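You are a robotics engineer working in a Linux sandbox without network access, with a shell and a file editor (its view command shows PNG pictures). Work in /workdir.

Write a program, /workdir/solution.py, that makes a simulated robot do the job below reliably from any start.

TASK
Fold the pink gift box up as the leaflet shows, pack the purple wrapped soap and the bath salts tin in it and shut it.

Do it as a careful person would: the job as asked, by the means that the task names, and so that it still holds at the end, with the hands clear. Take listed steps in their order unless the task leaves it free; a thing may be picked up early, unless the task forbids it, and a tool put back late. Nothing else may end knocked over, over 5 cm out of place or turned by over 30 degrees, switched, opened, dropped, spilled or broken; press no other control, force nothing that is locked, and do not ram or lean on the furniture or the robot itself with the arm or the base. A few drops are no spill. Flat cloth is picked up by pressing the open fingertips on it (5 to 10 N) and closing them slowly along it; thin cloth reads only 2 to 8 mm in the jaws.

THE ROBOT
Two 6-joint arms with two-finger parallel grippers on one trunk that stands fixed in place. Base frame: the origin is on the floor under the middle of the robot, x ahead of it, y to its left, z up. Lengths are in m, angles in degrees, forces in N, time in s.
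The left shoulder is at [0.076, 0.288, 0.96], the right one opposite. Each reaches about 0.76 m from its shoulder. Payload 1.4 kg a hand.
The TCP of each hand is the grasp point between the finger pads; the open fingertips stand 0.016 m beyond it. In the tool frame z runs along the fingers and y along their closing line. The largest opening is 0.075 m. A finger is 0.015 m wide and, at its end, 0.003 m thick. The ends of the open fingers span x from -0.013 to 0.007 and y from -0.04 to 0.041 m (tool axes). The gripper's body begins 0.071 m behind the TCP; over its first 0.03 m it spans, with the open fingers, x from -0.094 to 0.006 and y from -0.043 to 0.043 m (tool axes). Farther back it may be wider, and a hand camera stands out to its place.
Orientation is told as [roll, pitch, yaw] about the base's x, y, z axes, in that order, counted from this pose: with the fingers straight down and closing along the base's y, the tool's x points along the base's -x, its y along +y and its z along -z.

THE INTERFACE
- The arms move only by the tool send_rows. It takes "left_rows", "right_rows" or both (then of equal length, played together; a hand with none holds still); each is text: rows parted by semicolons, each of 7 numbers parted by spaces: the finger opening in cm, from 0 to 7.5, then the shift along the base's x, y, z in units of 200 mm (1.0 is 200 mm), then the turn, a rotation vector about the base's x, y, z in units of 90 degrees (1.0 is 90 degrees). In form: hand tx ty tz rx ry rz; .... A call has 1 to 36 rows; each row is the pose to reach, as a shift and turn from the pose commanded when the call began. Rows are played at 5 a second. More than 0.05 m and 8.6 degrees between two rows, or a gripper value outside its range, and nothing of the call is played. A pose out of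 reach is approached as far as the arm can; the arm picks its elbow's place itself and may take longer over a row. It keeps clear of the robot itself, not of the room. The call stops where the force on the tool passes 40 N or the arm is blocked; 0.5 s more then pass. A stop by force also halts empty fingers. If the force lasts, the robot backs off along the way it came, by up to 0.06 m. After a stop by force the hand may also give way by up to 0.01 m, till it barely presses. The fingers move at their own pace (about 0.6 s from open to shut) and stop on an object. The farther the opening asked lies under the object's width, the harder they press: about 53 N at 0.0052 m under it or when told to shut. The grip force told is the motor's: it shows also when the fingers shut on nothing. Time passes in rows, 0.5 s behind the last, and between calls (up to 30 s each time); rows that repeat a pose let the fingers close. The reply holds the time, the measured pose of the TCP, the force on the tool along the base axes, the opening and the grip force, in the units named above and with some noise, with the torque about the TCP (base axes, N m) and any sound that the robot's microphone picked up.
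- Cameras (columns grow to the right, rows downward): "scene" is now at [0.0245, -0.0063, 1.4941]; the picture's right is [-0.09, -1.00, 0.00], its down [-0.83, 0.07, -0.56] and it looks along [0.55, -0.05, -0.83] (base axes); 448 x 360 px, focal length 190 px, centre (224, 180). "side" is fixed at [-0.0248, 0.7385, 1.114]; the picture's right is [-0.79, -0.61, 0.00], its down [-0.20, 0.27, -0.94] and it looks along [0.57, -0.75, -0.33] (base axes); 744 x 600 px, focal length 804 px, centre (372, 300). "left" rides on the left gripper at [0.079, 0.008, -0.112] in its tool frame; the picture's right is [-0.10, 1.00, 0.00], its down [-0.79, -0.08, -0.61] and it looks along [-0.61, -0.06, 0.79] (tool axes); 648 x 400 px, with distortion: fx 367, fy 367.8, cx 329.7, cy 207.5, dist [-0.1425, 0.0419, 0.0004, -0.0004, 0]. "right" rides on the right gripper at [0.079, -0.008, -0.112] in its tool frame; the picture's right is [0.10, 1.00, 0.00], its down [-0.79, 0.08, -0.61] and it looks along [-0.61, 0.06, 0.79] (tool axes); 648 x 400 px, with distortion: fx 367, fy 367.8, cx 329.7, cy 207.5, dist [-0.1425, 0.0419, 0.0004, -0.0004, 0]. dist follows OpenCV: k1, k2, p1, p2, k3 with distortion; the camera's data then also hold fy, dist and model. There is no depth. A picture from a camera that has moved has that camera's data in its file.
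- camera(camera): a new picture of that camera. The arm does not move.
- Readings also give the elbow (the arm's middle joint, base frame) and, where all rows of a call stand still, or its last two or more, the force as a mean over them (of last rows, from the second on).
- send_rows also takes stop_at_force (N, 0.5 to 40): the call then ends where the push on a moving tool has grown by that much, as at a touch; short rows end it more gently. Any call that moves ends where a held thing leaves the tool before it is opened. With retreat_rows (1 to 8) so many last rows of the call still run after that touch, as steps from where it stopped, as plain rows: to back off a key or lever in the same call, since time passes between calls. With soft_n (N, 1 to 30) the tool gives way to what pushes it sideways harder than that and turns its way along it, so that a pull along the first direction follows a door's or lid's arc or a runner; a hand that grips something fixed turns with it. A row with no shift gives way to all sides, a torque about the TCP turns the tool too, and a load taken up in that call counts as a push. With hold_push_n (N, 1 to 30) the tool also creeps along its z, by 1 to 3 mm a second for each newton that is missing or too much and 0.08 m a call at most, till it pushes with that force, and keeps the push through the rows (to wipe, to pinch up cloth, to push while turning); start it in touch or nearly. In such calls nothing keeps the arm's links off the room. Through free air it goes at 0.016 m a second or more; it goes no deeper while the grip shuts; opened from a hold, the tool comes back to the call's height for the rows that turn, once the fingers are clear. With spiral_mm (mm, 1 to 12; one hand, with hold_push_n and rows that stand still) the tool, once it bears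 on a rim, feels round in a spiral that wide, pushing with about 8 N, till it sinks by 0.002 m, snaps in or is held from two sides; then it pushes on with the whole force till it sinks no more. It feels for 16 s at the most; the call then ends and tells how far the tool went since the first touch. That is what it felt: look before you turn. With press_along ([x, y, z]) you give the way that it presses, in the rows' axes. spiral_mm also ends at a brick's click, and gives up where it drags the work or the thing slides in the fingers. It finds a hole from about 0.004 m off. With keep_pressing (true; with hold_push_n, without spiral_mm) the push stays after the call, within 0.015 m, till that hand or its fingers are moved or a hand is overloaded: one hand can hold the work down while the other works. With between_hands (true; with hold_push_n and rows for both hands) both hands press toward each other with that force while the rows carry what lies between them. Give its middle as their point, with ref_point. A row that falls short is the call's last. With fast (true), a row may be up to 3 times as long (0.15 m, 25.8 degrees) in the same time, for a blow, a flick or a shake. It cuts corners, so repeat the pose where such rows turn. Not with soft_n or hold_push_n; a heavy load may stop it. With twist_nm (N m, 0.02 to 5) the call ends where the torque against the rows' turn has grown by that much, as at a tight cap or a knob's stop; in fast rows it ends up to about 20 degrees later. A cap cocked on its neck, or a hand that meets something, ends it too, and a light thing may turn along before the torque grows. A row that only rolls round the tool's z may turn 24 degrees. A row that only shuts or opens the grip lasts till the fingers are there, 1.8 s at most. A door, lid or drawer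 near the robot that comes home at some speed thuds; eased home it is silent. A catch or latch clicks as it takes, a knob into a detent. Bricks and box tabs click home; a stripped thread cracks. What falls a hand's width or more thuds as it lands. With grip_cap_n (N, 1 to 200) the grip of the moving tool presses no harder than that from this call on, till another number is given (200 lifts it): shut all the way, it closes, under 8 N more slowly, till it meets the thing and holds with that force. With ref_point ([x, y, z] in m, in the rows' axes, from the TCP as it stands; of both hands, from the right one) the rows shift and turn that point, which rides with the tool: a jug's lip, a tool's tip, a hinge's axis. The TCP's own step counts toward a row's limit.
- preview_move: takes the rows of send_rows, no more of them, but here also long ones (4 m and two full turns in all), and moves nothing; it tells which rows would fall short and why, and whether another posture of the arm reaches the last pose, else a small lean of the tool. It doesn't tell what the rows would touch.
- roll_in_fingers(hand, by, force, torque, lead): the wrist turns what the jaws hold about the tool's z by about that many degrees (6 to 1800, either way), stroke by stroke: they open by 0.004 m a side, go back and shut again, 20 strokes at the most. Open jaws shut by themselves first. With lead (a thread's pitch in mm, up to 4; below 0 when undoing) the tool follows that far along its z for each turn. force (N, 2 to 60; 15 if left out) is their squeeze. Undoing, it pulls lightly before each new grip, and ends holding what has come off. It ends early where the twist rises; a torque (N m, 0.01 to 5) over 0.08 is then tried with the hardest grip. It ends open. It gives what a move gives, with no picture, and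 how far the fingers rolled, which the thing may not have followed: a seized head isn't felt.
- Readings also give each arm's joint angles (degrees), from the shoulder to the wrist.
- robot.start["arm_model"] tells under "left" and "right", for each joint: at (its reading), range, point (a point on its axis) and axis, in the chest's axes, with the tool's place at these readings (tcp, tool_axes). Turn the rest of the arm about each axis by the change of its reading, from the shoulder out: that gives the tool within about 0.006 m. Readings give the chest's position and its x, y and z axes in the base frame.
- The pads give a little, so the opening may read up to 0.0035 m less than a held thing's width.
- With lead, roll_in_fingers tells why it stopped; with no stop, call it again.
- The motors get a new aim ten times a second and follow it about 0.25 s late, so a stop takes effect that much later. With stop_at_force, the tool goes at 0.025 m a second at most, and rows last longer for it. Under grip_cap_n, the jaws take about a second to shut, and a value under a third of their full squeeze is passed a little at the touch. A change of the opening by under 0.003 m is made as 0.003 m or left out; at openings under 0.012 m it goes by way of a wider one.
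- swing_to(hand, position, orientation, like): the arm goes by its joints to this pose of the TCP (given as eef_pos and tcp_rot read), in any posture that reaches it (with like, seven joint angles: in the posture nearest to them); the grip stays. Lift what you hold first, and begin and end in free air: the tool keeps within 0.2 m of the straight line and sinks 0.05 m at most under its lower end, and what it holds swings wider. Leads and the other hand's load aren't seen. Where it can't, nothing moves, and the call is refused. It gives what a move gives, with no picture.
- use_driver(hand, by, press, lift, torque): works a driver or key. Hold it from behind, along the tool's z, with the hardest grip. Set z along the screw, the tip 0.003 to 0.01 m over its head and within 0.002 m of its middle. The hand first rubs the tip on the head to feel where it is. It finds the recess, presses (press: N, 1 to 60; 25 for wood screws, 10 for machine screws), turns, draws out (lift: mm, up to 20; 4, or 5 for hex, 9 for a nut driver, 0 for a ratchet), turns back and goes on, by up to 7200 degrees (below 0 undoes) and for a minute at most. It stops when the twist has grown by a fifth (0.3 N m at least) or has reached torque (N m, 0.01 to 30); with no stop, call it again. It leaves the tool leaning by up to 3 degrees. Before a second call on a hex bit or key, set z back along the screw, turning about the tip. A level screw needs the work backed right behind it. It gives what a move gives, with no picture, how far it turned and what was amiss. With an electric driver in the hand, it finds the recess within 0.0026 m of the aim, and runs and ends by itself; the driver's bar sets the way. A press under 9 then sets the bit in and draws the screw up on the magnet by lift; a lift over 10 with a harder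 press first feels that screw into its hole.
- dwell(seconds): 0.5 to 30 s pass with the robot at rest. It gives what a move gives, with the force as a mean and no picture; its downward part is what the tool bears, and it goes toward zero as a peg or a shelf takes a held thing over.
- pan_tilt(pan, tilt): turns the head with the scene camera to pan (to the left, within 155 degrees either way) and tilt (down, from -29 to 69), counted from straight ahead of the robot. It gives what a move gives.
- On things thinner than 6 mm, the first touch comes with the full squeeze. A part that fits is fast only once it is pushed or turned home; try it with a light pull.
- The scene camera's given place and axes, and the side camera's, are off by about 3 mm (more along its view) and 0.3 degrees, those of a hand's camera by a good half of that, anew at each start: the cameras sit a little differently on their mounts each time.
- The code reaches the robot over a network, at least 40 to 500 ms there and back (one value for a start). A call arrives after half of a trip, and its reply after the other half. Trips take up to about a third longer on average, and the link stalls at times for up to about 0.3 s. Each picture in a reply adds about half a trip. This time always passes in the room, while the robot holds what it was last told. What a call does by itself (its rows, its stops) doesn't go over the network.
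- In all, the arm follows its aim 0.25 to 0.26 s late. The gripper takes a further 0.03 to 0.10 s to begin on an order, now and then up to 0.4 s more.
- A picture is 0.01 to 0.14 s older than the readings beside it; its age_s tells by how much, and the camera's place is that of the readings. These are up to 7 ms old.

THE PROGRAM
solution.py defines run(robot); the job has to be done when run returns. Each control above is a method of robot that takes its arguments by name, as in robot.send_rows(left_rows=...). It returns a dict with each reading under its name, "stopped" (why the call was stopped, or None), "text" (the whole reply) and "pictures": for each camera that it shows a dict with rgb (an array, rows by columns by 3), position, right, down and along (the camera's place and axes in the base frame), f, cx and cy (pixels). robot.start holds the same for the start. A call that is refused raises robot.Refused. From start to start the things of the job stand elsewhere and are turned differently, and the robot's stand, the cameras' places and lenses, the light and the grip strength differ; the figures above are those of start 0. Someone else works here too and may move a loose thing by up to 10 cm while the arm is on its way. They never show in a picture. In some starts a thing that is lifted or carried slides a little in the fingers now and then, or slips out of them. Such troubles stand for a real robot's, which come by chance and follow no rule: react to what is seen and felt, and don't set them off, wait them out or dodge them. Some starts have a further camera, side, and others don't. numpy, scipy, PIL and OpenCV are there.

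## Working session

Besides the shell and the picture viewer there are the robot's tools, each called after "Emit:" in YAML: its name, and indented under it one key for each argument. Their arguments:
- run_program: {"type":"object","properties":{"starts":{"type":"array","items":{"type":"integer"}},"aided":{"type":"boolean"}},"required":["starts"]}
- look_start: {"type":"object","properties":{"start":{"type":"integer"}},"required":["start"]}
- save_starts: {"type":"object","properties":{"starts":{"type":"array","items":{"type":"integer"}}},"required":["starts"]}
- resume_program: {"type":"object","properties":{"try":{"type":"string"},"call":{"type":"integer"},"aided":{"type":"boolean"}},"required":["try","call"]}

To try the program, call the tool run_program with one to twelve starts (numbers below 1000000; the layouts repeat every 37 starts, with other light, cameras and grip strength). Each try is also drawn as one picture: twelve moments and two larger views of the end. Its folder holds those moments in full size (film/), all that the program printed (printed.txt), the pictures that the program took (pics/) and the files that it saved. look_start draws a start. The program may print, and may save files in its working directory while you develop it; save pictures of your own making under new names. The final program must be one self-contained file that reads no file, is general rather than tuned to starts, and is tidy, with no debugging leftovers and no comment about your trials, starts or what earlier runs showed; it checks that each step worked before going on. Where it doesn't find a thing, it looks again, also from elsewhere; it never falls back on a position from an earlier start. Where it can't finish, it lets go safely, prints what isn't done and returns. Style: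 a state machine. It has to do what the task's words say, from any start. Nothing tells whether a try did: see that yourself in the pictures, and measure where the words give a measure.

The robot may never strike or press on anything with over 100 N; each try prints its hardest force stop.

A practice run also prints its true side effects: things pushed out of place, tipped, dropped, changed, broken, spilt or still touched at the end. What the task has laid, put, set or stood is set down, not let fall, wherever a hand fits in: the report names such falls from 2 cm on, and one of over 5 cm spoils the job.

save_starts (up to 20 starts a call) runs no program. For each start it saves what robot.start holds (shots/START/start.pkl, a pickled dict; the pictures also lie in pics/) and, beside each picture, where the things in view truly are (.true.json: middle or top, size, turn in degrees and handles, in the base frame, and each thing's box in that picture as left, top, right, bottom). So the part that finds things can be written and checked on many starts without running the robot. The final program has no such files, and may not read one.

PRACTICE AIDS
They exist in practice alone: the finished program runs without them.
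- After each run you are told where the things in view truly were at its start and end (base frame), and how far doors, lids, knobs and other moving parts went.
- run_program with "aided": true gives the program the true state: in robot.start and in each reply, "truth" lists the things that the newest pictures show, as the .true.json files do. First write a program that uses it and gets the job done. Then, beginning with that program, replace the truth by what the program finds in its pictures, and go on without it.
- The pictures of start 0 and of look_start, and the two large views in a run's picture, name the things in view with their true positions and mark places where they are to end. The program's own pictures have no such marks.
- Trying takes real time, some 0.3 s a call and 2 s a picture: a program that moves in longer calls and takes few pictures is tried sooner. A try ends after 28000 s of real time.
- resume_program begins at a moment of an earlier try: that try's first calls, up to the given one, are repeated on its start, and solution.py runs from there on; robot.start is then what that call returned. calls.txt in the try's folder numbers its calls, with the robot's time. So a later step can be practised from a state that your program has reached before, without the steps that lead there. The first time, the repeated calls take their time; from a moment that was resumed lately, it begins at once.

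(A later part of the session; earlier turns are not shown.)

View /workdir/view/leaflet0.png

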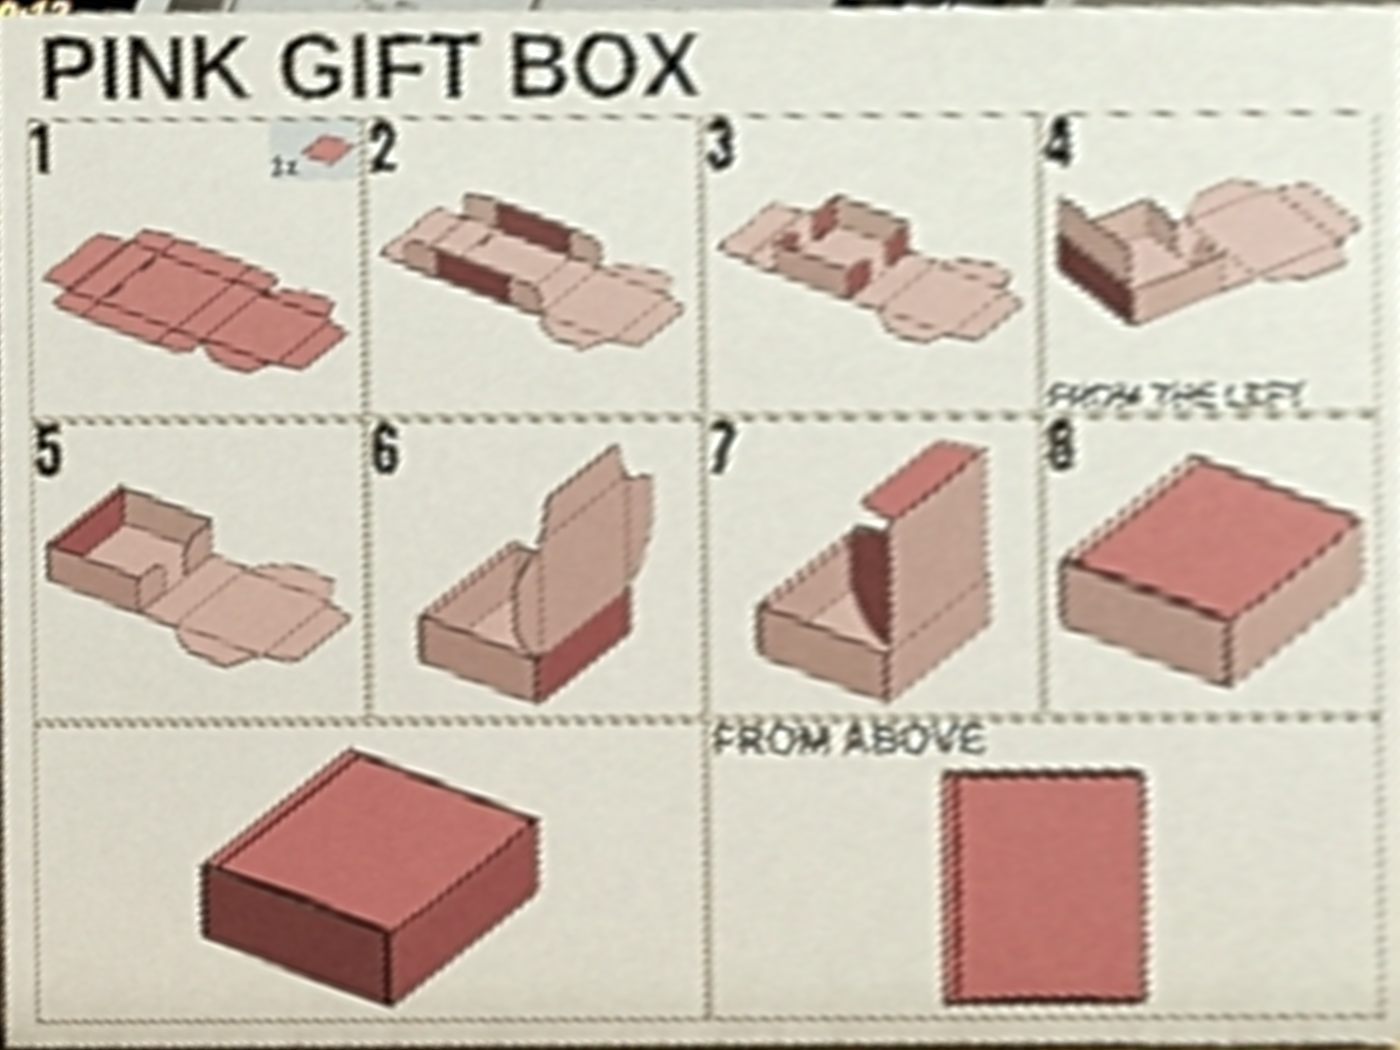

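View /workdir/view/sides.png

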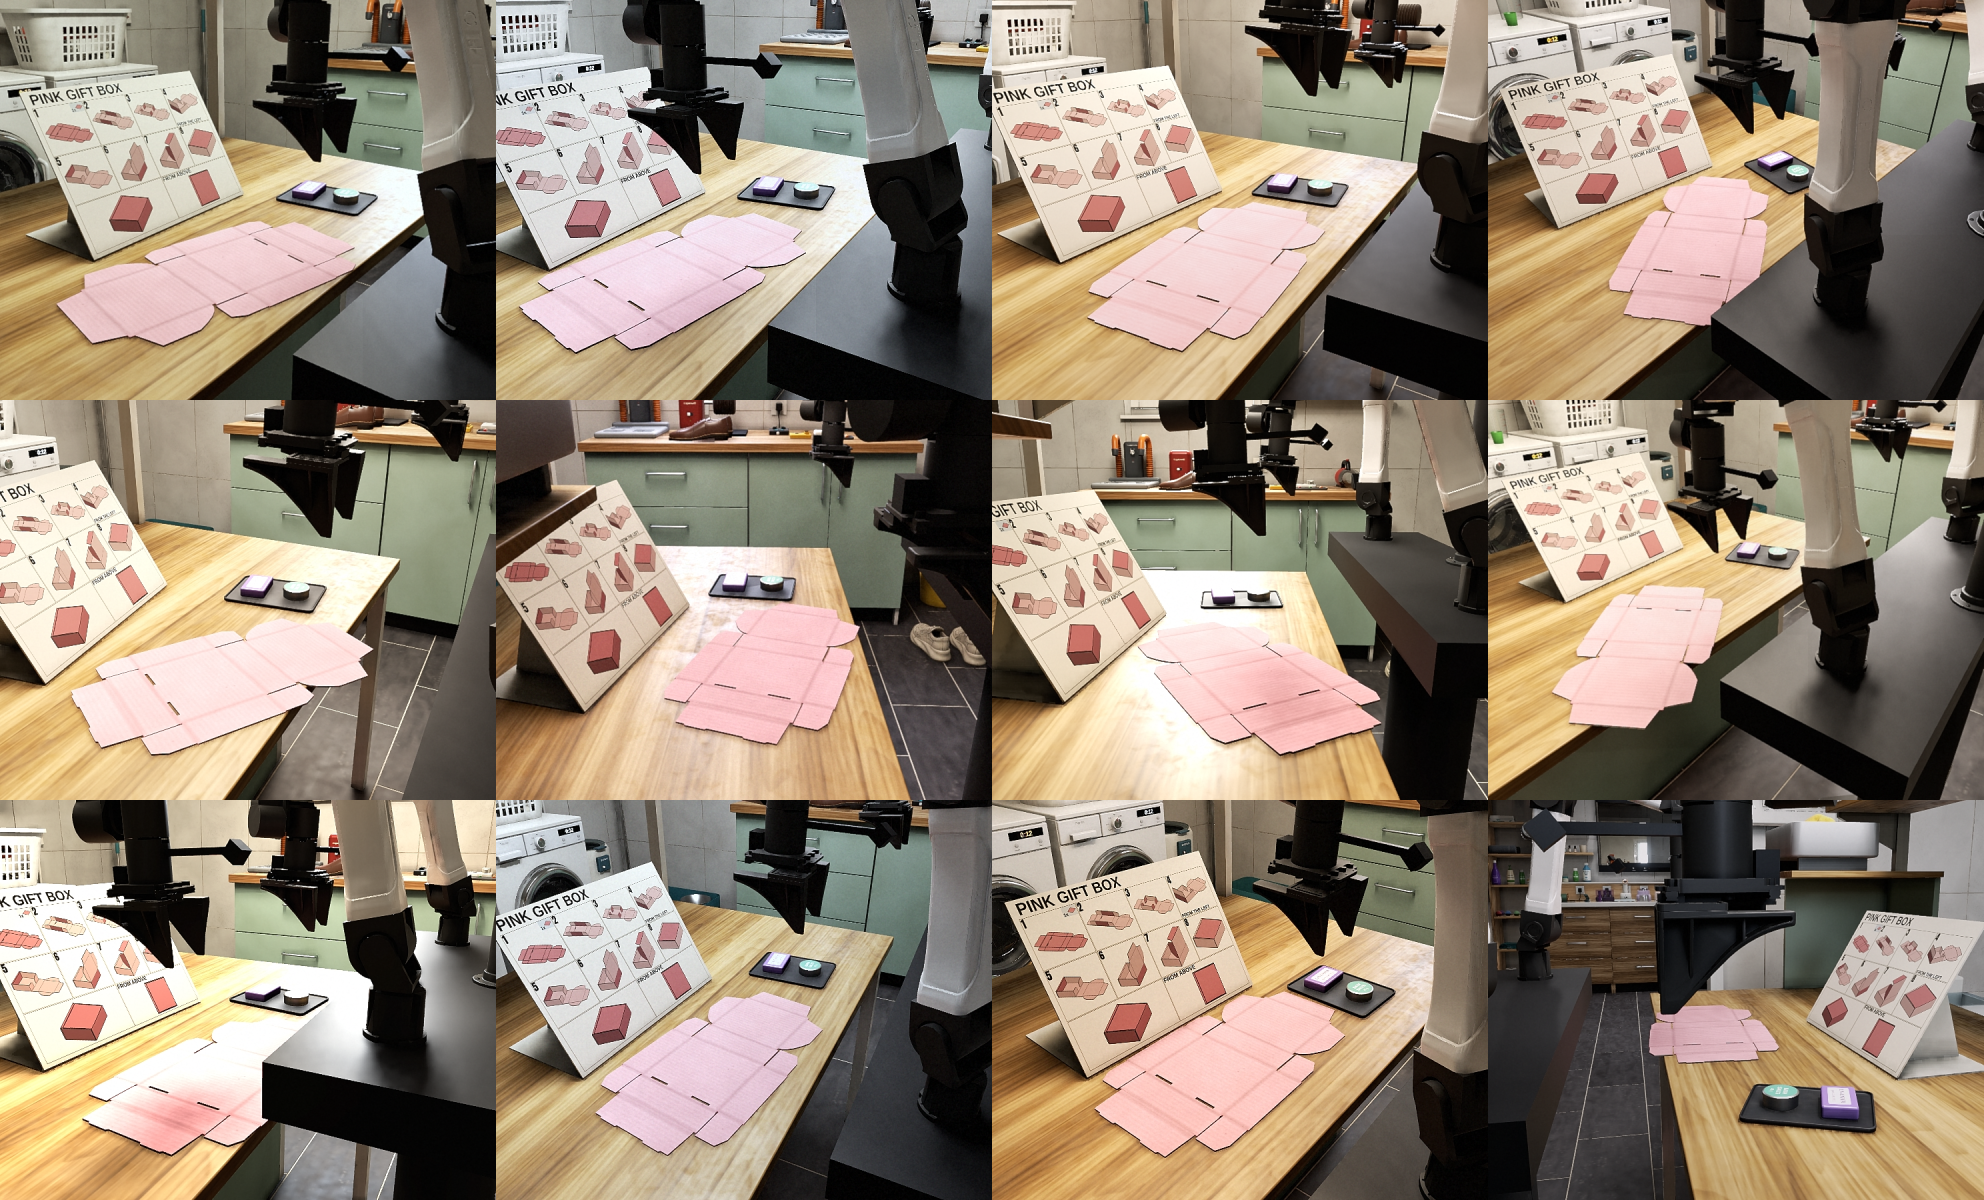

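```bash
cd /workdir; pip list 2>/dev/null | head -40; which gcc g++ cc clang; python3 --version; python3 -c "
import json,glob,numpy as np,collections
acc=collections.defaultdict(list)
for s in range(37):
    T={}
    for f in glob.glob(f'shots/{s}/pics/*.true.json'):
        for t in json.load(open(f))['things']: T[t['name']]=t
    b=T['pink gift box']; c=np.array(b['centre']); a=np.radians(b['yaw'])
    if 'pink gift box lid' in T:
        d=np.array(T['pink gift box lid']['centre'])-c; a=np.arctan2(d[1],d[0])-np.pi/2
    R=np.array([[np.cos(a),np.sin(a),0],[-np.sin(a),np.cos(a),0],[0,0,1]])
    for n,t in T.items():
        if 'pivot' in t:
            acc[n].append(np.r_[R@(t['centre']-c),R@(t['pivot']-c),R@t['axis'],R@(t['handles'][0]-c) if 'handles' in t else [0,0,0],t['shut_open']])
        if 'top' in t: acc[n].append(R@(t['top']-c))
np.set_printoptions(precision=1,suppress=True,linewidth=200)
for n,v in acc.items(): print(n[14:].ljust(18),len(v),np.mean(v,0)*1000)
"; python3 -c "
import cv2, numpy as np
ims=[]
for s in range(12):
    ims.append(cv2.imread(f'shots/{s}/pics/000_scene.png'))
cv2.imwrite('view/scenes.png',np.vstack([np.hstack(ims[i*4:i*4+4]) for i in range(3)]))
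ims=[]
for s in range(12):
    ims.append(cv2.resize(cv2.imread(f'shots/{s}/pics/000_left.png'),(486,300),interpolation=cv2.INTER_AREA))
cv2.imwrite('view/lefts.png',np.vstack([np.hstack(ims[i*4:i*4+4]) for i in range(3)]))
"
```

```text
Python 3.13.15
inside             37 [0.1 1.7 2. ]
left side          26 [ -107.1     0.1     0.    -81.5     0.1     0.     -0.8  1000.7     0.      0.      0.      0.  90000.      0. ]
left front ear     18 [ -107.    -97.4     0.   -107.8   -68.1     0.  -1000.5    -2.4     0.    -96.6  -120.1     0.  90000.      0. ]
front wall         34 [    0.    -97.3     0.      0.1   -71.5     0.  -1000.4    -0.7     0.      0.      0.      0.  90000.      0. ]
left back ear      25 [ -107.1    96.9     0.   -107.7    68.3     0.   1000.5     0.6     0.    -96.8   118.9     0.  90000.      0. ]
wall top           34 [    0.   -126.1     0.      0.1  -122.6     0.  -1000.3    -0.6     0.      0.      0.      0.  90000.      0. ]
inner wall         29 [    0.2  -154.5     0.      0.1  -129.3     0.  -1000.1    -0.9     0.      0.1  -171.6     0.  90000.      0. ]
back wall          30 [   -0.     97.3     0.     -0.1    71.6     0.   1000.6     0.6     0.      0.      0.      0.  90000.      0. ]
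right side         36 [  107.1     0.1     0.     81.5     0.      0.      0.6 -1000.1     0.      0.      0.      0.  90000.      0. ]
right front ear    34 [  107.    -97.3     0.    107.7   -68.2     0.  -1000.2    -0.6     0.    102.8  -120.2     0.  90000.      0. ]
left lid wing      18 [  -96.2   192.5     0.    -77.1   189.5     0.     -1.5  1000.7     0.   -111.9   204.6     0.  90000.      0. ]
lid                30 [    0.    189.4     0.     -0.1   122.7     0.   1000.6     0.6     0.      0.      0.      0.  90000.      0. ]
right back ear     31 [  106.9    96.9     0.    107.7    68.4     0.   1000.4     0.8     0.    102.7   118.8     0.  90000.      0. ]
right lid wing     23 [   96.3   192.4     0.     77.1   189.4     0.     -0.4 -1000.8     0.    112.    204.4     0.  90000.      0. ]
lid flap           20 [    0.3   276.7     0.      0.2   255.6     0.   1000.5    -1.1     0.      0.1   290.6     0.  90000.      0. ]which: no gcc in (/usr/local/sbin:/usr/local/bin:/usr/sbin:/usr/bin:/sbin:/bin)
which: no g++ in (/usr/local/sbin:/usr/local/bin:/usr/sbin:/usr/bin:/sbin:/bin)
which: no cc in (/usr/local/sbin:/usr/local/bin:/usr/sbin:/usr/bin:/sbin:/bin)
which: no clang in (/usr/local/sbin:/usr/local/bin:/usr/sbin:/usr/bin:/sbin:/bin)
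```

View /workdir/view/scenes.png

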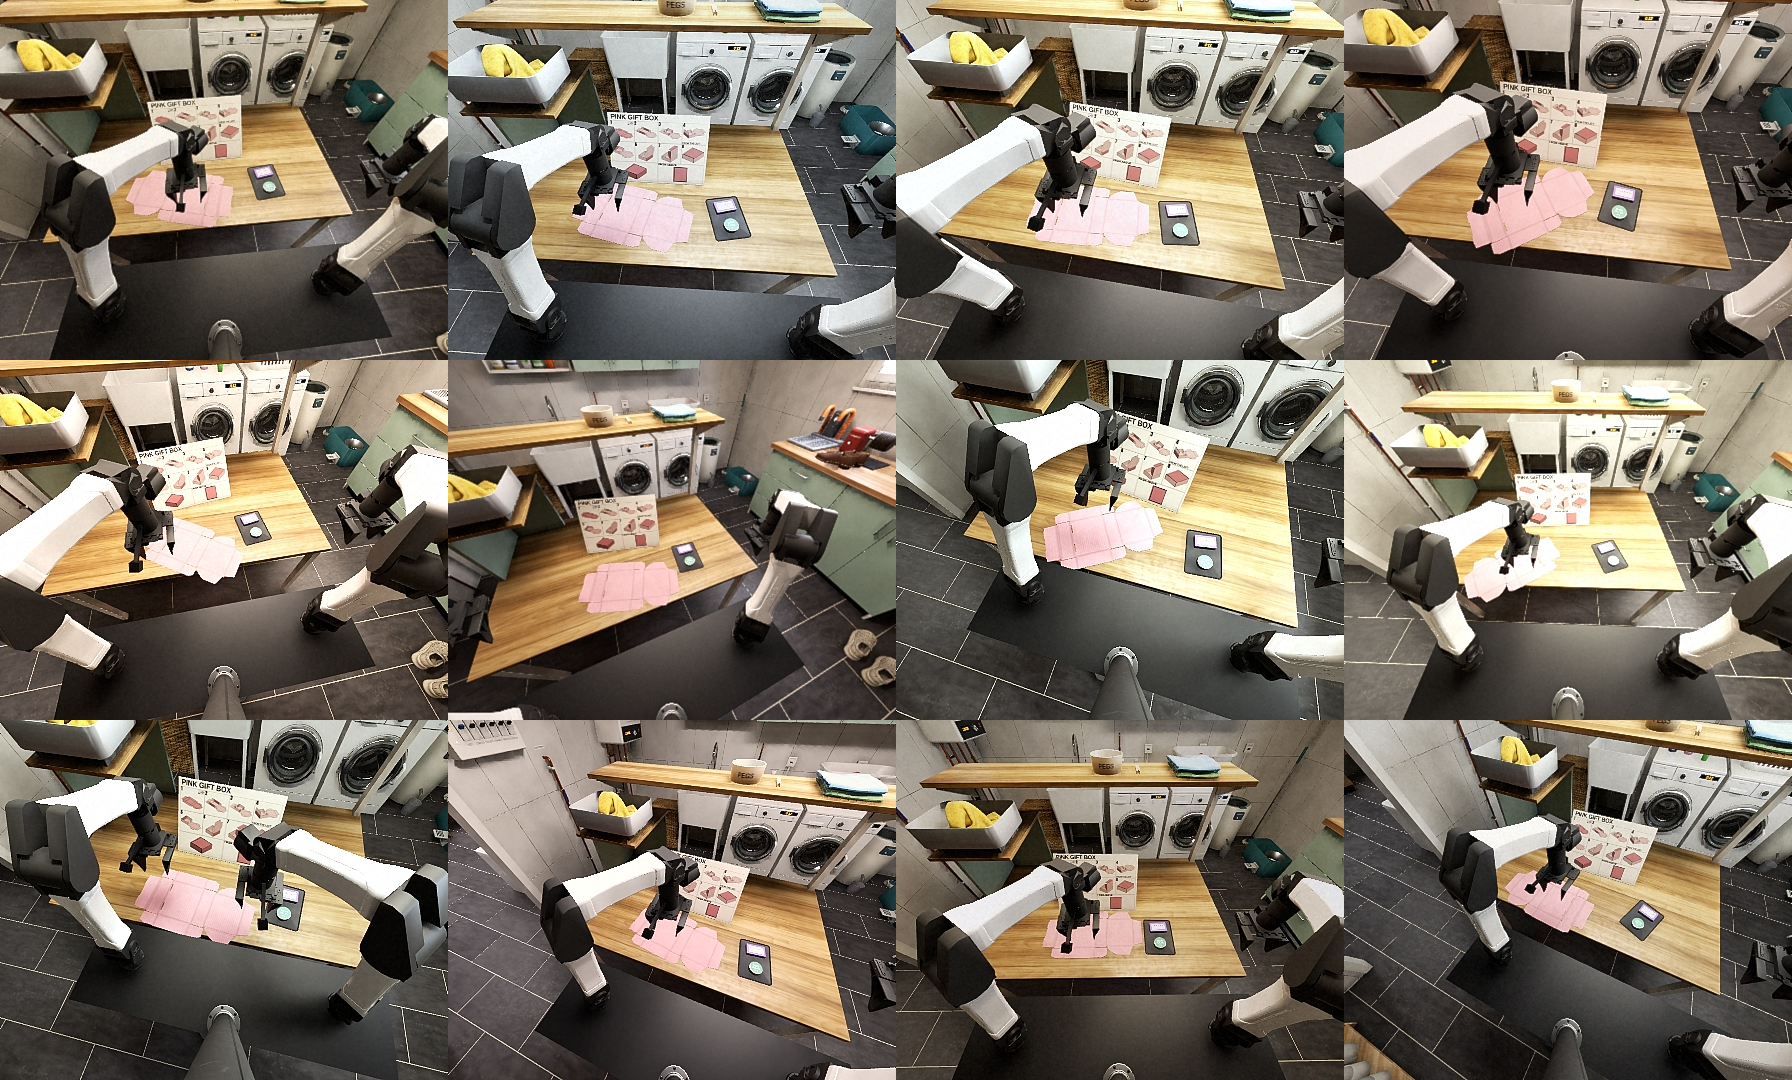

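View /workdir/view/lefts.png

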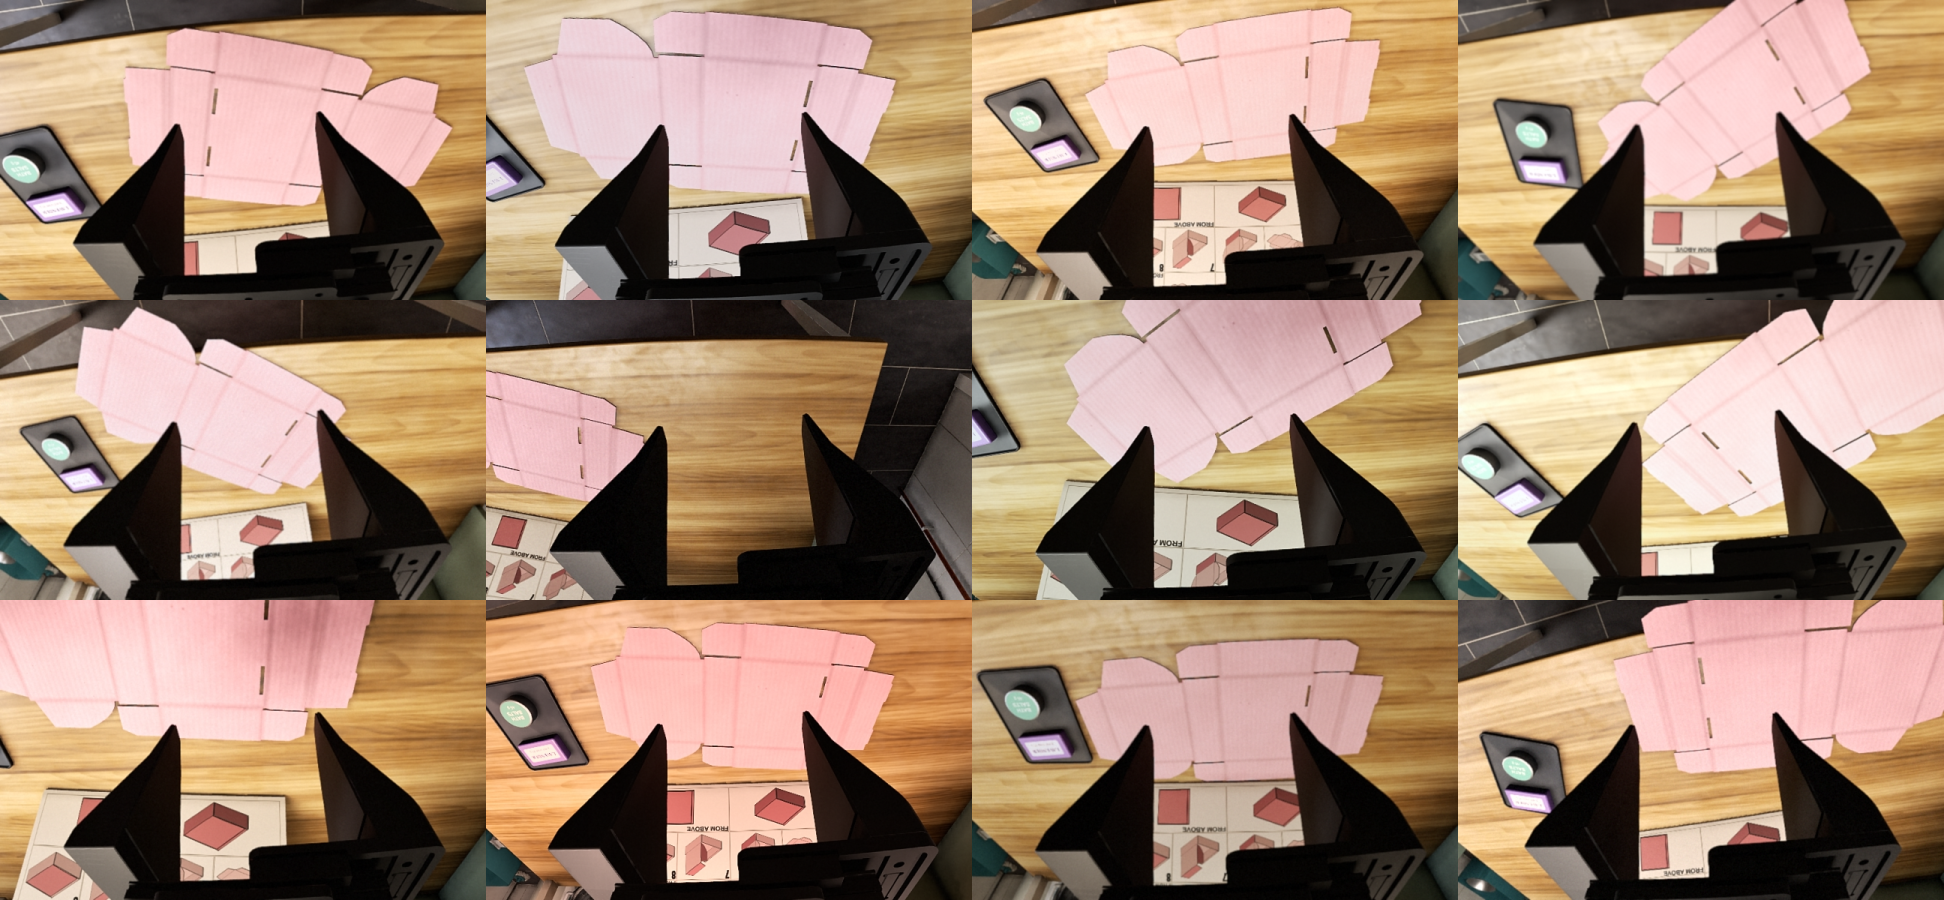

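```bash
cd /workdir; mkdir -p dev; cat > dev/lib0.py <<'EOF'
import time, pickle, os
import numpy as np, cv2
from scipy.spatial.transform import Rotation as Rot
np.set_printoptions(precision=4, suppress=True, linewidth=200)
R0 = np.diag([-1.0, 1.0, -1.0])
def rpy2R(a): return Rot.from_euler('xyz', a, degrees=True).as_matrix() @ R0
def R2rpy(R): return Rot.from_matrix(R @ R0).as_euler('xyz', degrees=True)
def rv(R): return Rot.from_matrix(R).as_rotvec()
def Rv(v): return Rot.from_rotvec(v).as_matrix()
class Rob:
    def __init__(s, robot):
        s.r = robot; s.last = robot.start; s.n = 0
        s.cmd = {h: s.pose(h) for h in ('left', 'right')}
        s.grip = {h: s.last[h + '_grip_width'] for h in ('left', 'right')}
        s.log = []
    def pose(s, h): return np.array(s.last[h + '_eef_pos']), rpy2R(s.last[h + '_tcp_rot'])
    def call(s, name, **k):
        t = time.time(); r = getattr(s.r, name)(**k); s.n += 1
        if 'left_eef_pos' in r: s.last = r
        s.log.append((name, k, {a: b for a, b in r.items() if a != 'pictures'}))
        print(f'#{s.n} {name} real {time.time()-t:.1f}s t={r.get("time")} stopped={r.get("stopped")} pics={list(r.get("pictures", {}))}')
        return r
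    def move(s, goals, step=0.03, astep=7.0, hold=0, **k):
        """goals: hand -> list of (p, R, grip)"""
        paths = {}
        nseg = max(len(g) for g in goals.values())
        cur = {h: (*s.cmd[h], s.grip[h]) for h in goals}
        for h in goals: paths[h] = []
        for i in range(nseg):
            tg = {h: g[min(i, len(g) - 1)] for h, g in goals.items()}
            tg = {h: tuple(c if t is None else t for t, c in zip(tg[h], cur[h])) for h in tg}
            n = max(max(int(np.ceil(np.linalg.norm(np.array(tg[h][0]) - cur[h][0]) / step)), int(np.ceil(np.degrees(np.linalg.norm(rv(tg[h][1] @ cur[h][1].T))) / astep)), 1) for h in goals)
            for h in goals:
                p0, Ra, g0 = cur[h]; p1, Rb, g1 = tg[h]; p1 = np.array(p1); w = rv(Rb @ Ra.T)
                for j in range(1, n + 1):
                    paths[h].append((p0 + (p1 - p0) * j / n, Rv(w * j / n) @ Ra, g1))
                cur[h] = (p1, Rb, g1)
        for h in goals: paths[h] += [paths[h][-1]] * hold
        n = len(next(iter(paths.values())))
        for a in range(0, n, 36):
            args = {}
            for h in goals:
                p0, Ra = s.cmd[h]
                args[h + '_rows'] = '; '.join(' '.join(f'{x:.5f}' for x in [g * 100, *((p - p0) / 0.2), *(rv(R @ Ra.T) / (np.pi / 2))]) for p, R, g in paths[h][a:a + 36])
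                e = paths[h][a:a + 36][-1]; s.cmd[h] = e[:2]; s.grip[h] = e[2]
            r = s.call('send_rows', **args, **k)
            for h in goals:
                p, R = s.pose(h)
                print('   ', h, 'pos', p, 'err', (p - s.cmd[h][0]) * 1000, 'rerr', np.degrees(rv(R @ s.cmd[h][1].T)).round(1), 'F', r[h + '_force'], 'w', r[h + '_grip_width'], 'q', r[h + '_joint angles'])
            if r['stopped']:
                for h in goals: s.cmd[h] = s.pose(h)
                break
        return r
    def save(s): pickle.dump(s.log, open('log.pkl', 'wb'))
EOF
cat > dev/e1.py <<'EOF'
def run(robot):
    b = Rob(robot)
    print(os.getcwd(), [a for a in dir(robot) if not a.startswith('_')])
    r = b.move({'left': [([0.36, 0.12, 1.0], rpy2R([0, 15, 0]), 0.075)], 'right': [([0.38, -0.25, 0.95], rpy2R([0, 0, 0]), 0.075)]})
    print(r['text']); print(r.keys())
    r = b.call('camera', camera='left'); print(r['text']); print(r.keys())
    r = b.move({'left': [([0.45, 0.12, 0.95], rpy2R([0, 0, 0]), 0.0)]}, hold=3)
    r = b.call('camera', camera='left')
    r = b.call('camera', camera='side')
    r = b.move({'left': [([0.45, 0.12, 0.85], rpy2R([0, 0, 60]), 0.0)]}, hold=3)
    r = b.call('camera', camera='side')
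    r = b.move({'left': [([0.45, 0.12, 0.85], rpy2R([0, 0, -40]), 0.0)]}, hold=3)
    r = b.call('camera', camera='side')
    r = b.move({'left': [([0.45, 0.12, 0.85], rpy2R([0, 0, -40]), 0.075)]}, hold=3)
    r = b.call('camera', camera='side')
    r = b.move({'left': [([0.45, 0.12, 0.77], rpy2R([0, 0, 0]), 0.0)]}, hold=3)
    for z in (0.75, 0.74, 0.735, 0.73, 0.725, 0.72, 0.715, 0.71, 0.70):
        r = b.move({'left': [([0.45, 0.12, z], None, 0.0)]}, hold=2)
    print(r['text'])
    r = b.call('camera', camera='side')
    r = b.call('camera', camera='left')
    r = b.move({'left': [([0.45, 0.09, 0.70], None, 0.0)]}, step=0.005, hold=2)
    r = b.call('camera', camera='side')
    r = b.move({'left': [([0.45, 0.09, 0.85], None, 0.0)]}, hold=2)
    r = b.call('dwell', seconds=1); print(r['text'])
    r = b.call('preview_move', left_rows='0 2 0 0 0 0 0'); print(r)
    b.save()
EOF
cat dev/lib0.py dev/e1.py > solution.py
```

```text
(no output)
```

Emit:
run_program:
  starts: [0]
  aided: true

```text
start 0: the program ran to its end; ended at 36 s after 28 calls; force stops 0; side effects: none; picture: runs/003_start0/film.png
truly, at the start (base frame, m): pink gift box middle [0.462, 0.098, 0.721], turned -14.0 degrees; purple wrapped soap middle [0.556, -0.25, 0.734], turned -80.0 degrees; pink gift box inside top [0.463, 0.1, 0.723], turned -14.0 degrees; bath salts tin middle [0.47, -0.258, 0.734], turned -84.0 degrees; pink gift box left side middle [0.358, 0.124, 0.721], turned to -0.0 degrees (shut 90.0, open 0.0); pink gift box left front ear middle [0.335, 0.029, 0.721], turned to -0.0 degrees (shut 90.0, open 0.0); pink gift box front wall middle [0.439, 0.004, 0.721], turned to -0.0 degrees (shut 90.0, open 0.0); pink gift box left back ear middle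 [0.381, 0.218, 0.721], turned to 0.0 degrees (shut 90.0, open 0.0); pink gift box wall top middle [0.432, -0.024, 0.721], turned to -0.0 degrees (shut 90.0, open 0.0); pink gift box inner wall middle [0.426, -0.052, 0.721], turned to -0.0 degrees (shut 90.0, open 0.0); pink gift box back wall middle [0.485, 0.193, 0.721], turned to -0.0 degrees (shut 90.0, open 0.0); pink gift box right side middle [0.566, 0.073, 0.721], turned to -0.0 degrees (shut 90.0, open 0.0); pink gift box right front ear middle [0.543, -0.021, 0.721], turned to -0.0 degrees (shut 90.0, open 0.0); pink gift box left lid wing middle [0.414, 0.308, 0.721], turned to 0.0 degrees (shut 90.0, open 0.0); pink gift box lid middle [0.507, 0.282, 0.721], turned to 0.0 degrees (shut 90.0, open 0.0); pink gift box right back ear middle [0.589, 0.167, 0.721], turned to 0.0 degrees (shut 90.0, open 0.0)
truly, at the end (base frame, m): pink gift box middle [0.462, 0.097, 0.722], turned -14.0 degrees; purple wrapped soap middle [0.556, -0.25, 0.734], turned -80.0 degrees; pink gift box inside top [0.462, 0.099, 0.723], turned -14.0 degrees; bath salts tin middle [0.47, -0.258, 0.734], turned -84.0 degrees; pink gift box front wall middle [0.439, 0.003, 0.722], turned to 0.0 degrees (shut 90.0, open 0.0); pink gift box left side middle [0.358, 0.122, 0.722], turned to 0.0 degrees (shut 90.0, open 0.0); pink gift box wall top middle [0.432, -0.026, 0.722], turned to -0.0 degrees (shut 90.0, open 0.0); pink gift box left front ear middle [0.335, 0.027, 0.722], turned to 0.0 degrees (shut 90.0, open 0.0); pink gift box back wall middle [0.485, 0.192, 0.722], turned to -0.0 degrees (shut 90.0, open 0.0); pink gift box right side middle [0.566, 0.072, 0.722], turned to 0.0 degrees (shut 90.0, open 0.0); pink gift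 box inner wall middle [0.426, -0.053, 0.722], turned to -0.0 degrees (shut 90.0, open 0.0); pink gift box left back ear middle [0.381, 0.216, 0.722], turned to 0.0 degrees (shut 90.0, open 0.0); pink gift box right front ear middle [0.543, -0.023, 0.722], turned to 0.0 degrees (shut 90.0, open 0.0); pink gift box right back ear middle [0.589, 0.166, 0.722], turned to 0.0 degrees (shut 90.0, open 0.0); pink gift box lid middle [0.506, 0.281, 0.721], turned to 0.0 degrees (shut 90.0, open 0.0); pink gift box left lid wing middle [0.413, 0.307, 0.722], turned to 0.0 degrees (shut 90.0, open 0.0)
truly, parts that move: pink gift box left side turns from 90 (shut) to 0 (open) degrees: -0 at the start, -0 to -0 on the way, 0 at the end; pink gift box left front ear turns from 90 (shut) to 0 (open) degrees: -0 at the start, -0 to -0 on the way, 0 at the end; pink gift box front wall turns from 90 (shut) to 0 (open) degrees: -0 at the start, -0 to -0 on the way, 0 at the end; pink gift box left back ear turns from 90 (shut) to 0 (open) degrees: 0 at the start, 0 to 0 on the way, 0 at the end; pink gift box wall top turns from 90 (shut) to 0 (open) degrees: -0 at the start, -0 to -0 on the way, -0 at the end; pink gift box inner wall turns from 90 (shut) to 0 (open) degrees: -0 at the start, -0 to -0 on the way, -0 at the end; pink gift box back wall turns from 90 (shut) to 0 (open) degrees: -0 at the start, -0 to -0 on the way, -0 at the end; pink gift box right side turns from 90 (shut) to 0 (open) degrees: -0 at the start, -0 to -0 on the way, 0 at the end
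0.745]}, {'name': 'pink gift box front wall', 'centre': [0.439, 0.003, 0.722], 'moves': 'turns', 'axis': [-0.97, 0.23, 0.0], 'pivot': [0.445, 0.027, 0.721], 'now': 0.0, 'shut_open': [90.0, 0.0]}, {'name': 'pink gift box left side', 'centre': [0.358, 0.122, 0.722], 'moves': 'turns', 'axis': [0.23, 0.97, 0.0], 'pivot': [0.383, 0.116, 0.722], 'now': 0.0, 'shut_open': [90.0, 0.0]}, {'name': 'pink gift box wall top', 'centre': [0.432, -0.026, 0.722], 'moves': 'turns', 'axis': [-0.97, 0.23, 0.0], 'pivot': [0.433, -0.022, 0.722], 'now': -0.0, 'shut_open': [90.0, 0.0]}, {'name': 'pink gift box left front ear', 'centre': [0.335, 0.027, 0.722], 'handles': [[0.34, 0.003, 0.722]], 'moves': 'turns', 'axis': [-0.97, 0.23, 0.0], 'pivot': [0.341, 0.056, 0.722], 'now': 0.0, 'shut_open': [90.0, 0.0]}, {'name': 'pink gift box back wall', 'centre': [0.485, 0.192, 0.722], 'moves': 'turns', 'axis': [0.97, -0.23, 0.0], 'pivot': [0.479, 0.167, 0.722], 'now': -0.0, 'shut_open': [90.0, 0.0]}, {'name': 'pink gift box right side', 'centre': [0.566, 0.072, 0.722], 'moves': 'turns', 'axis': [-0.23, -0.97, 0.0], 'pivot': [0.541, 0.078, 0.722], 'now': 0.0, 'shut_open': [90.0, 0.0]}, {'name': 'pink gift box inner wall', 'centre': [0.426, -0.053, 0.722], 'handles': [[0.422, -0.07, 0.722]], 'moves': 'turns', 'axis': [-0.97, 0.23, 0.0], 'pivot': [0.432, -0.029, 0.722], 'now': -0.0, 'shut_open': [90.0, 0.0]}, {'name': 'pink gift box left back ear', 'centre': [0.381, 0.216, 0.722], 'handles': [[0.396, 0.235, 0.722]], 'moves': 'turns', 'axis': [0.97, -0.23, 0.0], 'pivot': [0.373, 0.189, 0.722], 'now': 0.0, 'shut_open': [90.0, 0.0]}, {'name': 'pink gift box right front ear', 'centre': [0.543, -0.023, 0.722], 'handles': [[0.534, -0.044, 0.722]], 'moves': 'turns', 'axis': [-0.97, 0.23, 0.0], 'pivot': [0.551, 0.006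, 0.722], 'now': 0.0, 'shut_open': [90.0, 0.0]}, {'name': 'pink gift box right back ear', 'centre': [0.589, 0.166, 0.722], 'handles': [[0.59, 0.188, 0.722]], 'moves': 'turns', 'axis': [0.97, -0.23, 0.0], 'pivot': [0.583, 0.138, 0.722], 'now': 0.0, 'shut_open': [90.0, 0.0]}, {'name': 'pink gift box lid', 'centre': [0.506, 0.281, 0.721], 'moves': 'turns', 'axis': [0.97, -0.23, 0.0], 'pivot': [0.491, 0.216, 0.721], 'now': 0.0, 'shut_open': [90.0, 0.0]}, {'name': 'pink gift box left lid wing', 'centre': [0.413, 0.307, 0.722], 'handles': [[0.401, 0.322, 0.722]], 'moves': 'turns', 'axis': [0.23, 0.97, 0.0], 'pivot': [0.431, 0.299, 0.721], 'now': 0.0, 'shut_open': [90.0, 0.0]}], 'pictures': {}}
```

```bash
cd /workdir; ls -R runs | head -80; cut -c1-260 runs/003_start0/printed.txt | head -150; head -5 runs/003_start0/calls.txt | cut -c1-300
```

```text
runs:
003_start0

runs/003_start0:
calls.txt
film
film.png
log.pkl
pics
printed.txt
solution.py

runs/003_start0/film:
00_0s.png
01_8s.png
02_8s.png
03_15s.png
04_15s.png
05_20s.png
06_20s.png
07_25s.png
08_25s.png
09_31s.png
10_31s.png
11_36s.png

runs/003_start0/pics:
000_left.json
000_left.png
000_right.json
000_right.png
000_scene.json
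000_scene.png
000_side.json
000_side.png
002_left.json
002_left.png
004_left.json
004_left.png
005_side.json
005_side.png
008_side.json
008_side.png
010_side.json
010_side.png
013_side.json
013_side.png
026_side.json
026_side.png
027_left.json
027_left.png
030_side.json
030_side.png
/workdir/runs/003_start0 ['Refused', 'start']
#1 send_rows real 1.3s t=2.1 stopped=None pics=[]
    left pos [0.3452 0.0988 0.9716] err [-14.8 -21.2 -28.4] rerr [-0.8 -7.9  0.1] F [-3.9, 1.1, -1.6] w 0.0749 q [29.6, 31.5, 0.0, 67.7, 86.5, 85.8, 29.3]
    right pos [ 0.3476 -0.3658  0.9415] err [ -32.4 -115.8   -8.5] rerr [-0.1  0.1 -0.1] F [-0.6, 0.3, -0.1] w 0.0749 q [-11.2, 15.0, 0.0, 96.3, 68.7, 90.1, -11.1]
time: 2.1
left_eef_pos: [0.3452, 0.0988, 0.9716]
left_tcp_rot: [-0.8, 7.1, -0.1]
left_force: [-3.9, 1.1, -1.6]
left_wrist_torque: [-0.02, -0.09, 0.04]
left_grip_width: 0.0749
left_grip_force: 0.0
left_joint angles: [29.6, 31.5, 0.0, 67.7, 86.5, 85.8, 29.3]
left_elbow: [0.197, 0.2219, 1.1849]
left hand out of reach, approached as far as the arm can: row 7 (row 7: joint 4 at its end (1 is at the shoulder); short by 0.007 m and 1.0 degrees)
right_eef_pos: [0.3476, -0.3658, 0.9415]
right_tcp_rot: [-0.1, 0.1, -0.1]
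right_force: [-0.6, 0.3, -0.1]
right_wrist_torque: [-0.01, -0.05, 0.04]
right_grip_width: 0.0749
right_grip_force: 0.1
right_joint angles: [-11.2, 15.0, 0.0, 96.3, 68.7, 90.1, -11.1]
right_elbow: [0.1469, -0.317, 1.2151]
left joints allow a turn about the tool's z of: [20.0, -90.0]
right joints allow a turn about the tool's z of: [130.0, -110.0]
chest position: [-0.0001, -0.0, 0.96]
chest axes: [[1.0, 0.0, 0.0], [0.0, 1.0, 0.0], [0.0, 0.0, 1.0]]
head pan, tilt: [-5.1, 56.2]
dict_keys(['stopped', 'text', 'time', 'left_eef_pos', 'left_tcp_rot', 'left_force', 'left_wrist_torque', 'left_grip_width', 'left_grip_force', 'left_joint angles', 'left_elbow', 'left hand out of reach, approached as far as the arm can', 'right_eef_pos', 'righ
#2 camera real 0.6s t=None stopped=None pics=['left']
taken
dict_keys(['stopped', 'text', 'taken', 'truth', 'pictures'])
#3 send_rows real 1.1s t=4.3 stopped=None pics=[]
    left pos [0.4299 0.1    0.9251] err [-20.1 -20.  -24.9] rerr [-0.5 -6.6 -0.1] F [-2.2, 0.8, -0.6] w 0.0 q [26.7, 37.7, 0.0, 66.0, 70.2, 92.5, 26.5]
#4 camera real 0.6s t=None stopped=None pics=['left']
#5 camera real 0.7s t=None stopped=None pics=['side']
#6 send_rows real 1.7s t=7.9 stopped=None pics=[]
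    left pos [0.4341 0.0979 0.8278] err [-15.9 -22.1 -22.2] rerr [ 5.2 -4.1 -1. ] F [-0.9, -0.1, 0.9] w 0.0 q [25.1, 39.4, 0.0, 85.7, 53.3, 96.5, 84.0]
#7 camera real 0.7s t=None stopped=None pics=['side']
#8 send_rows real 2.4s t=12.4 stopped=None pics=[]
    left pos [0.4341 0.1029 0.8235] err [-15.9 -17.1 -26.5] rerr [-4.6 -5.3  0.5] F [-2.3, 1.5, -0.1] w 0.0 q [28.3, 43.0, 0.0, 80.5, 49.6, 88.5, -11.1]
#9 camera real 0.6s t=None stopped=None pics=['side']
#10 send_rows real 1.0s t=14.7 stopped=None pics=[]
    left pos [0.4345 0.1024 0.8234] err [-15.5 -17.6 -26.6] rerr [-4.6 -5.2  0.5] F [-1.6, 1.1, 0.7] w 0.0749 q [28.4, 43.2, 0.0, 80.3, 49.8, 88.5, -11.1]
#11 camera real 0.7s t=None stopped=None pics=['side']
#12 send_rows real 1.5s t=17.3 stopped=None pics=[]
    left pos [0.4363 0.0976 0.7485] err [-13.7 -22.4 -21.5] rerr [-0.8 -7.4 -1.1] F [1.1, 0.2, 1.0] w 0.0 q [26.8, 50.6, 0.0, 85.5, 36.8, 92.6, 25.5]
#13 send_rows real 1.3s t=18.6 stopped=None pics=[]
    left pos [0.436  0.0975 0.7395] err [-14.  -22.5 -10.5] rerr [-0.8 -7.4 -1. ] F [-1.9, 0.5, 7.2] w 0.0 q [26.8, 51.7, 0.0, 85.8, 35.5, 92.6, 25.5]
#14 send_rows real 1.7s t=19.8 stopped=None pics=[]
    left pos [0.4359 0.0976 0.7385] err [-14.1 -22.4  -1.5] rerr [-0.8 -7.4 -1. ] F [-3.6, 0.6, 11.8] w 0.0 q [26.8, 51.8, 0.0, 85.8, 35.4, 92.6, 25.5]
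#15 send_rows real 1.7s t=21.1 stopped=None pics=[]
    left pos [0.4359 0.0976 0.7382] err [-14.1 -22.4   3.2] rerr [-0.8 -7.4 -1. ] F [-4.6, 1.9, 13.6] w 0.0 q [26.8, 51.9, 0.0, 85.8, 35.3, 92.5, 25.5]
#16 send_rows real 1.7s t=22.3 stopped=None pics=[]
    left pos [0.4361 0.0975 0.7377] err [-13.9 -22.5   7.7] rerr [-0.7 -7.1 -1. ] F [-5.4, 1.5, 15.7] w 0.0 q [26.7, 52.3, 0.0, 85.2, 36.0, 92.5, 25.5]
#17 send_rows real 1.6s t=23.6 stopped=None pics=[]
    left pos [0.4362 0.0975 0.7374] err [-13.8 -22.5  12.4] rerr [-0.7 -7.  -1. ] F [-6.1, 1.9, 17.9] w 0.0 q [26.7, 52.4, 0.0, 85.0, 36.1, 92.5, 25.5]
#18 send_rows real 1.7s t=24.8 stopped=None pics=[]
    left pos [0.436  0.0971 0.737 ] err [-14.  -22.9  17. ] rerr [-0.6 -6.9 -1. ] F [-5.2, 2.6, 20.0] w 0.0 q [26.8, 52.6, 0.0, 84.8, 36.2, 92.5, 25.6]
#19 send_rows real 2.3s t=26.1 stopped=None pics=[]
    left pos [0.4362 0.0973 0.7366] err [-13.8 -22.7  21.6] rerr [-1.  -6.6 -1. ] F [-4.9, 2.5, 21.5] w 0.0 q [26.6, 52.7, 0.0, 84.7, 36.3, 92.1, 25.6]
#20 send_rows real 2.0s t=27.3 stopped=None pics=[]
    left pos [0.4365 0.0974 0.7362] err [-13.5 -22.6  26.2] rerr [-0.9 -6.5 -0.9] F [-5.3, 3.3, 24.0] w 0.0 q [26.6, 52.9, 0.0, 84.4, 36.5, 92.1, 25.6]
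#21 send_rows real 2.1s t=28.6 stopped=None pics=[]
    left pos [0.4365 0.097  0.7354] err [-13.5 -23.   35.4] rerr [-0.6 -6.  -0.9] F [-5.8, 3.4, 27.2] w 0.0 q [26.6, 53.5, 0.0, 83.5, 37.3, 92.1, 25.6]
time: 28.6
left_eef_pos: [0.4365, 0.097, 0.7354]
left_tcp_rot: [-0.6, -6.0, -0.9]
left_force: [-5.8, 3.4, 27.2]
left_mean force: [-6.44, 3.23, 28.27]
left_wrist_torque: [0.15, 0.16, 0.03]
left_grip_width: 0.0
left_grip_force: 39.8
left_joint angles: [26.6, 53.5, 0.0, 83.5, 37.3, 92.1, 25.6]
left_elbow: [0.268, 0.196, 1.1172]
right_eef_pos: [0.3484, -0.3644, 0.9422]
right_tcp_rot: [-0.1, -0.1, 0.0]
right_force: [0.7, -0.4, -0.6]
right_mean force: [0.23, -0.74, -0.43]
right_wrist_torque: [0.0, -0.08, 0.01]
right_grip_width: 0.0749
right_grip_force: 0.1
right_joint angles: [-10.9, 14.9, 0.0, 96.2, 68.7, 90.1, -11.0]
right_elbow: [0.1459, -0.3171, 1.215]
left joints allow a turn about the tool's z of: [150.0, -90.0]
chest position: [-0.0005, -0.0, 0.96]
chest axes: [[1.0, 0.0, 0.0005], [0.0, 1.0, 0.0], [-0.0005, 0.0, 1.0]]
head pan, tilt: [-5.1, 56.2]
#22 camera real 0.8s t=None stopped=None pics=['side']
#23 camera real 0.8s t=None stopped=None pics=['left']
#24 send_rows real 3.3s t=31.2 stopped=None pics=[]
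    left pos [0.435  0.0911 0.7351] err [-15.    1.1  35.1] rerr [ 3.2 -4.7 -1.3] F [-3.1, 6.0, 27.2] w 0.0 q [28.4, 56.4, 0.0, 77.9, 43.0, 95.1, 27.1]
#25 camera real 0.9s t=None stopped=None pics=['side']
#26 send_rows real 2.9s t=33.7 stopped=None pics=[]
    left pos [0.4317 0.0755 0.8133] err [-18.3 -14.5 -36.7] rerr [ 0.4 -6.1 -0.5] F [-1.1, 0.3, -1.3] w 0.0 q [29.6, 46.8, 0.0, 76.3, 51.7, 93.3, 28.9]
#27 dwell real 1.0s t=35.4 stopped=None pics=[]
time: 35.4
left_eef_pos: [0.4318, 0.0754, 0.8135]
left_tcp_rot: [0.4, -6.2, -0.5]
left_force: [-0.6, 0.0, -0.8]
left_mean force: [-0.72, 0.68, -1.17]
left_wrist_torque: [0.02, -0.04, -0.01]
left_grip_width: 0.0
left_grip_force: 40.1
left_joint angles: [29.6, 46.8, 0.0, 76.3, 51.7, 93.3, 28.9]
left_elbow: [0.2449, 0.195, 1.141]
right_eef_pos: [0.3485, -0.3643, 0.9424]
right_tcp_rot: [-0.1, -0.1, 0.0]
right_force: [0.1, 0.0, 0.1]
right_mean force: [0.54, -0.4, -0.52]
right_wrist_torque: [0.01, -0.04, 0.01]
right_grip_width: 0.0749
right_grip_force: 0.0
right_joint angles: [-10.9, 14.9, 0.0, 96.2, 68.7, 90.1, -10.9]
right_elbow: [0.1459, -0.3171, 1.215]
chest position: [-0.0001, -0.0, 0.96]
chest axes: [[1.0, 0.0, 0.0], [0.0, 1.0, 0.0], [0.0, 0.0, 1.0]]
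head pan, tilt: [-5.1, 56.2]
#28 preview_move real 0.2s t=None stopped=None pics=[]
{'stopped': None, 'text': "left hand would fall short: row 1 (row 1: the arm can't take that pose from this posture; short by 0.315 m and 0.0 degrees; no clear posture reaches the last pose from here)", 'left hand would fall short': "row 1 (row 1: the arm can'
1 2.1 s send_rows
2 2.2 s camera
3 4.3 s send_rows
4 4.6 s camera
5 4.8 s camera
```

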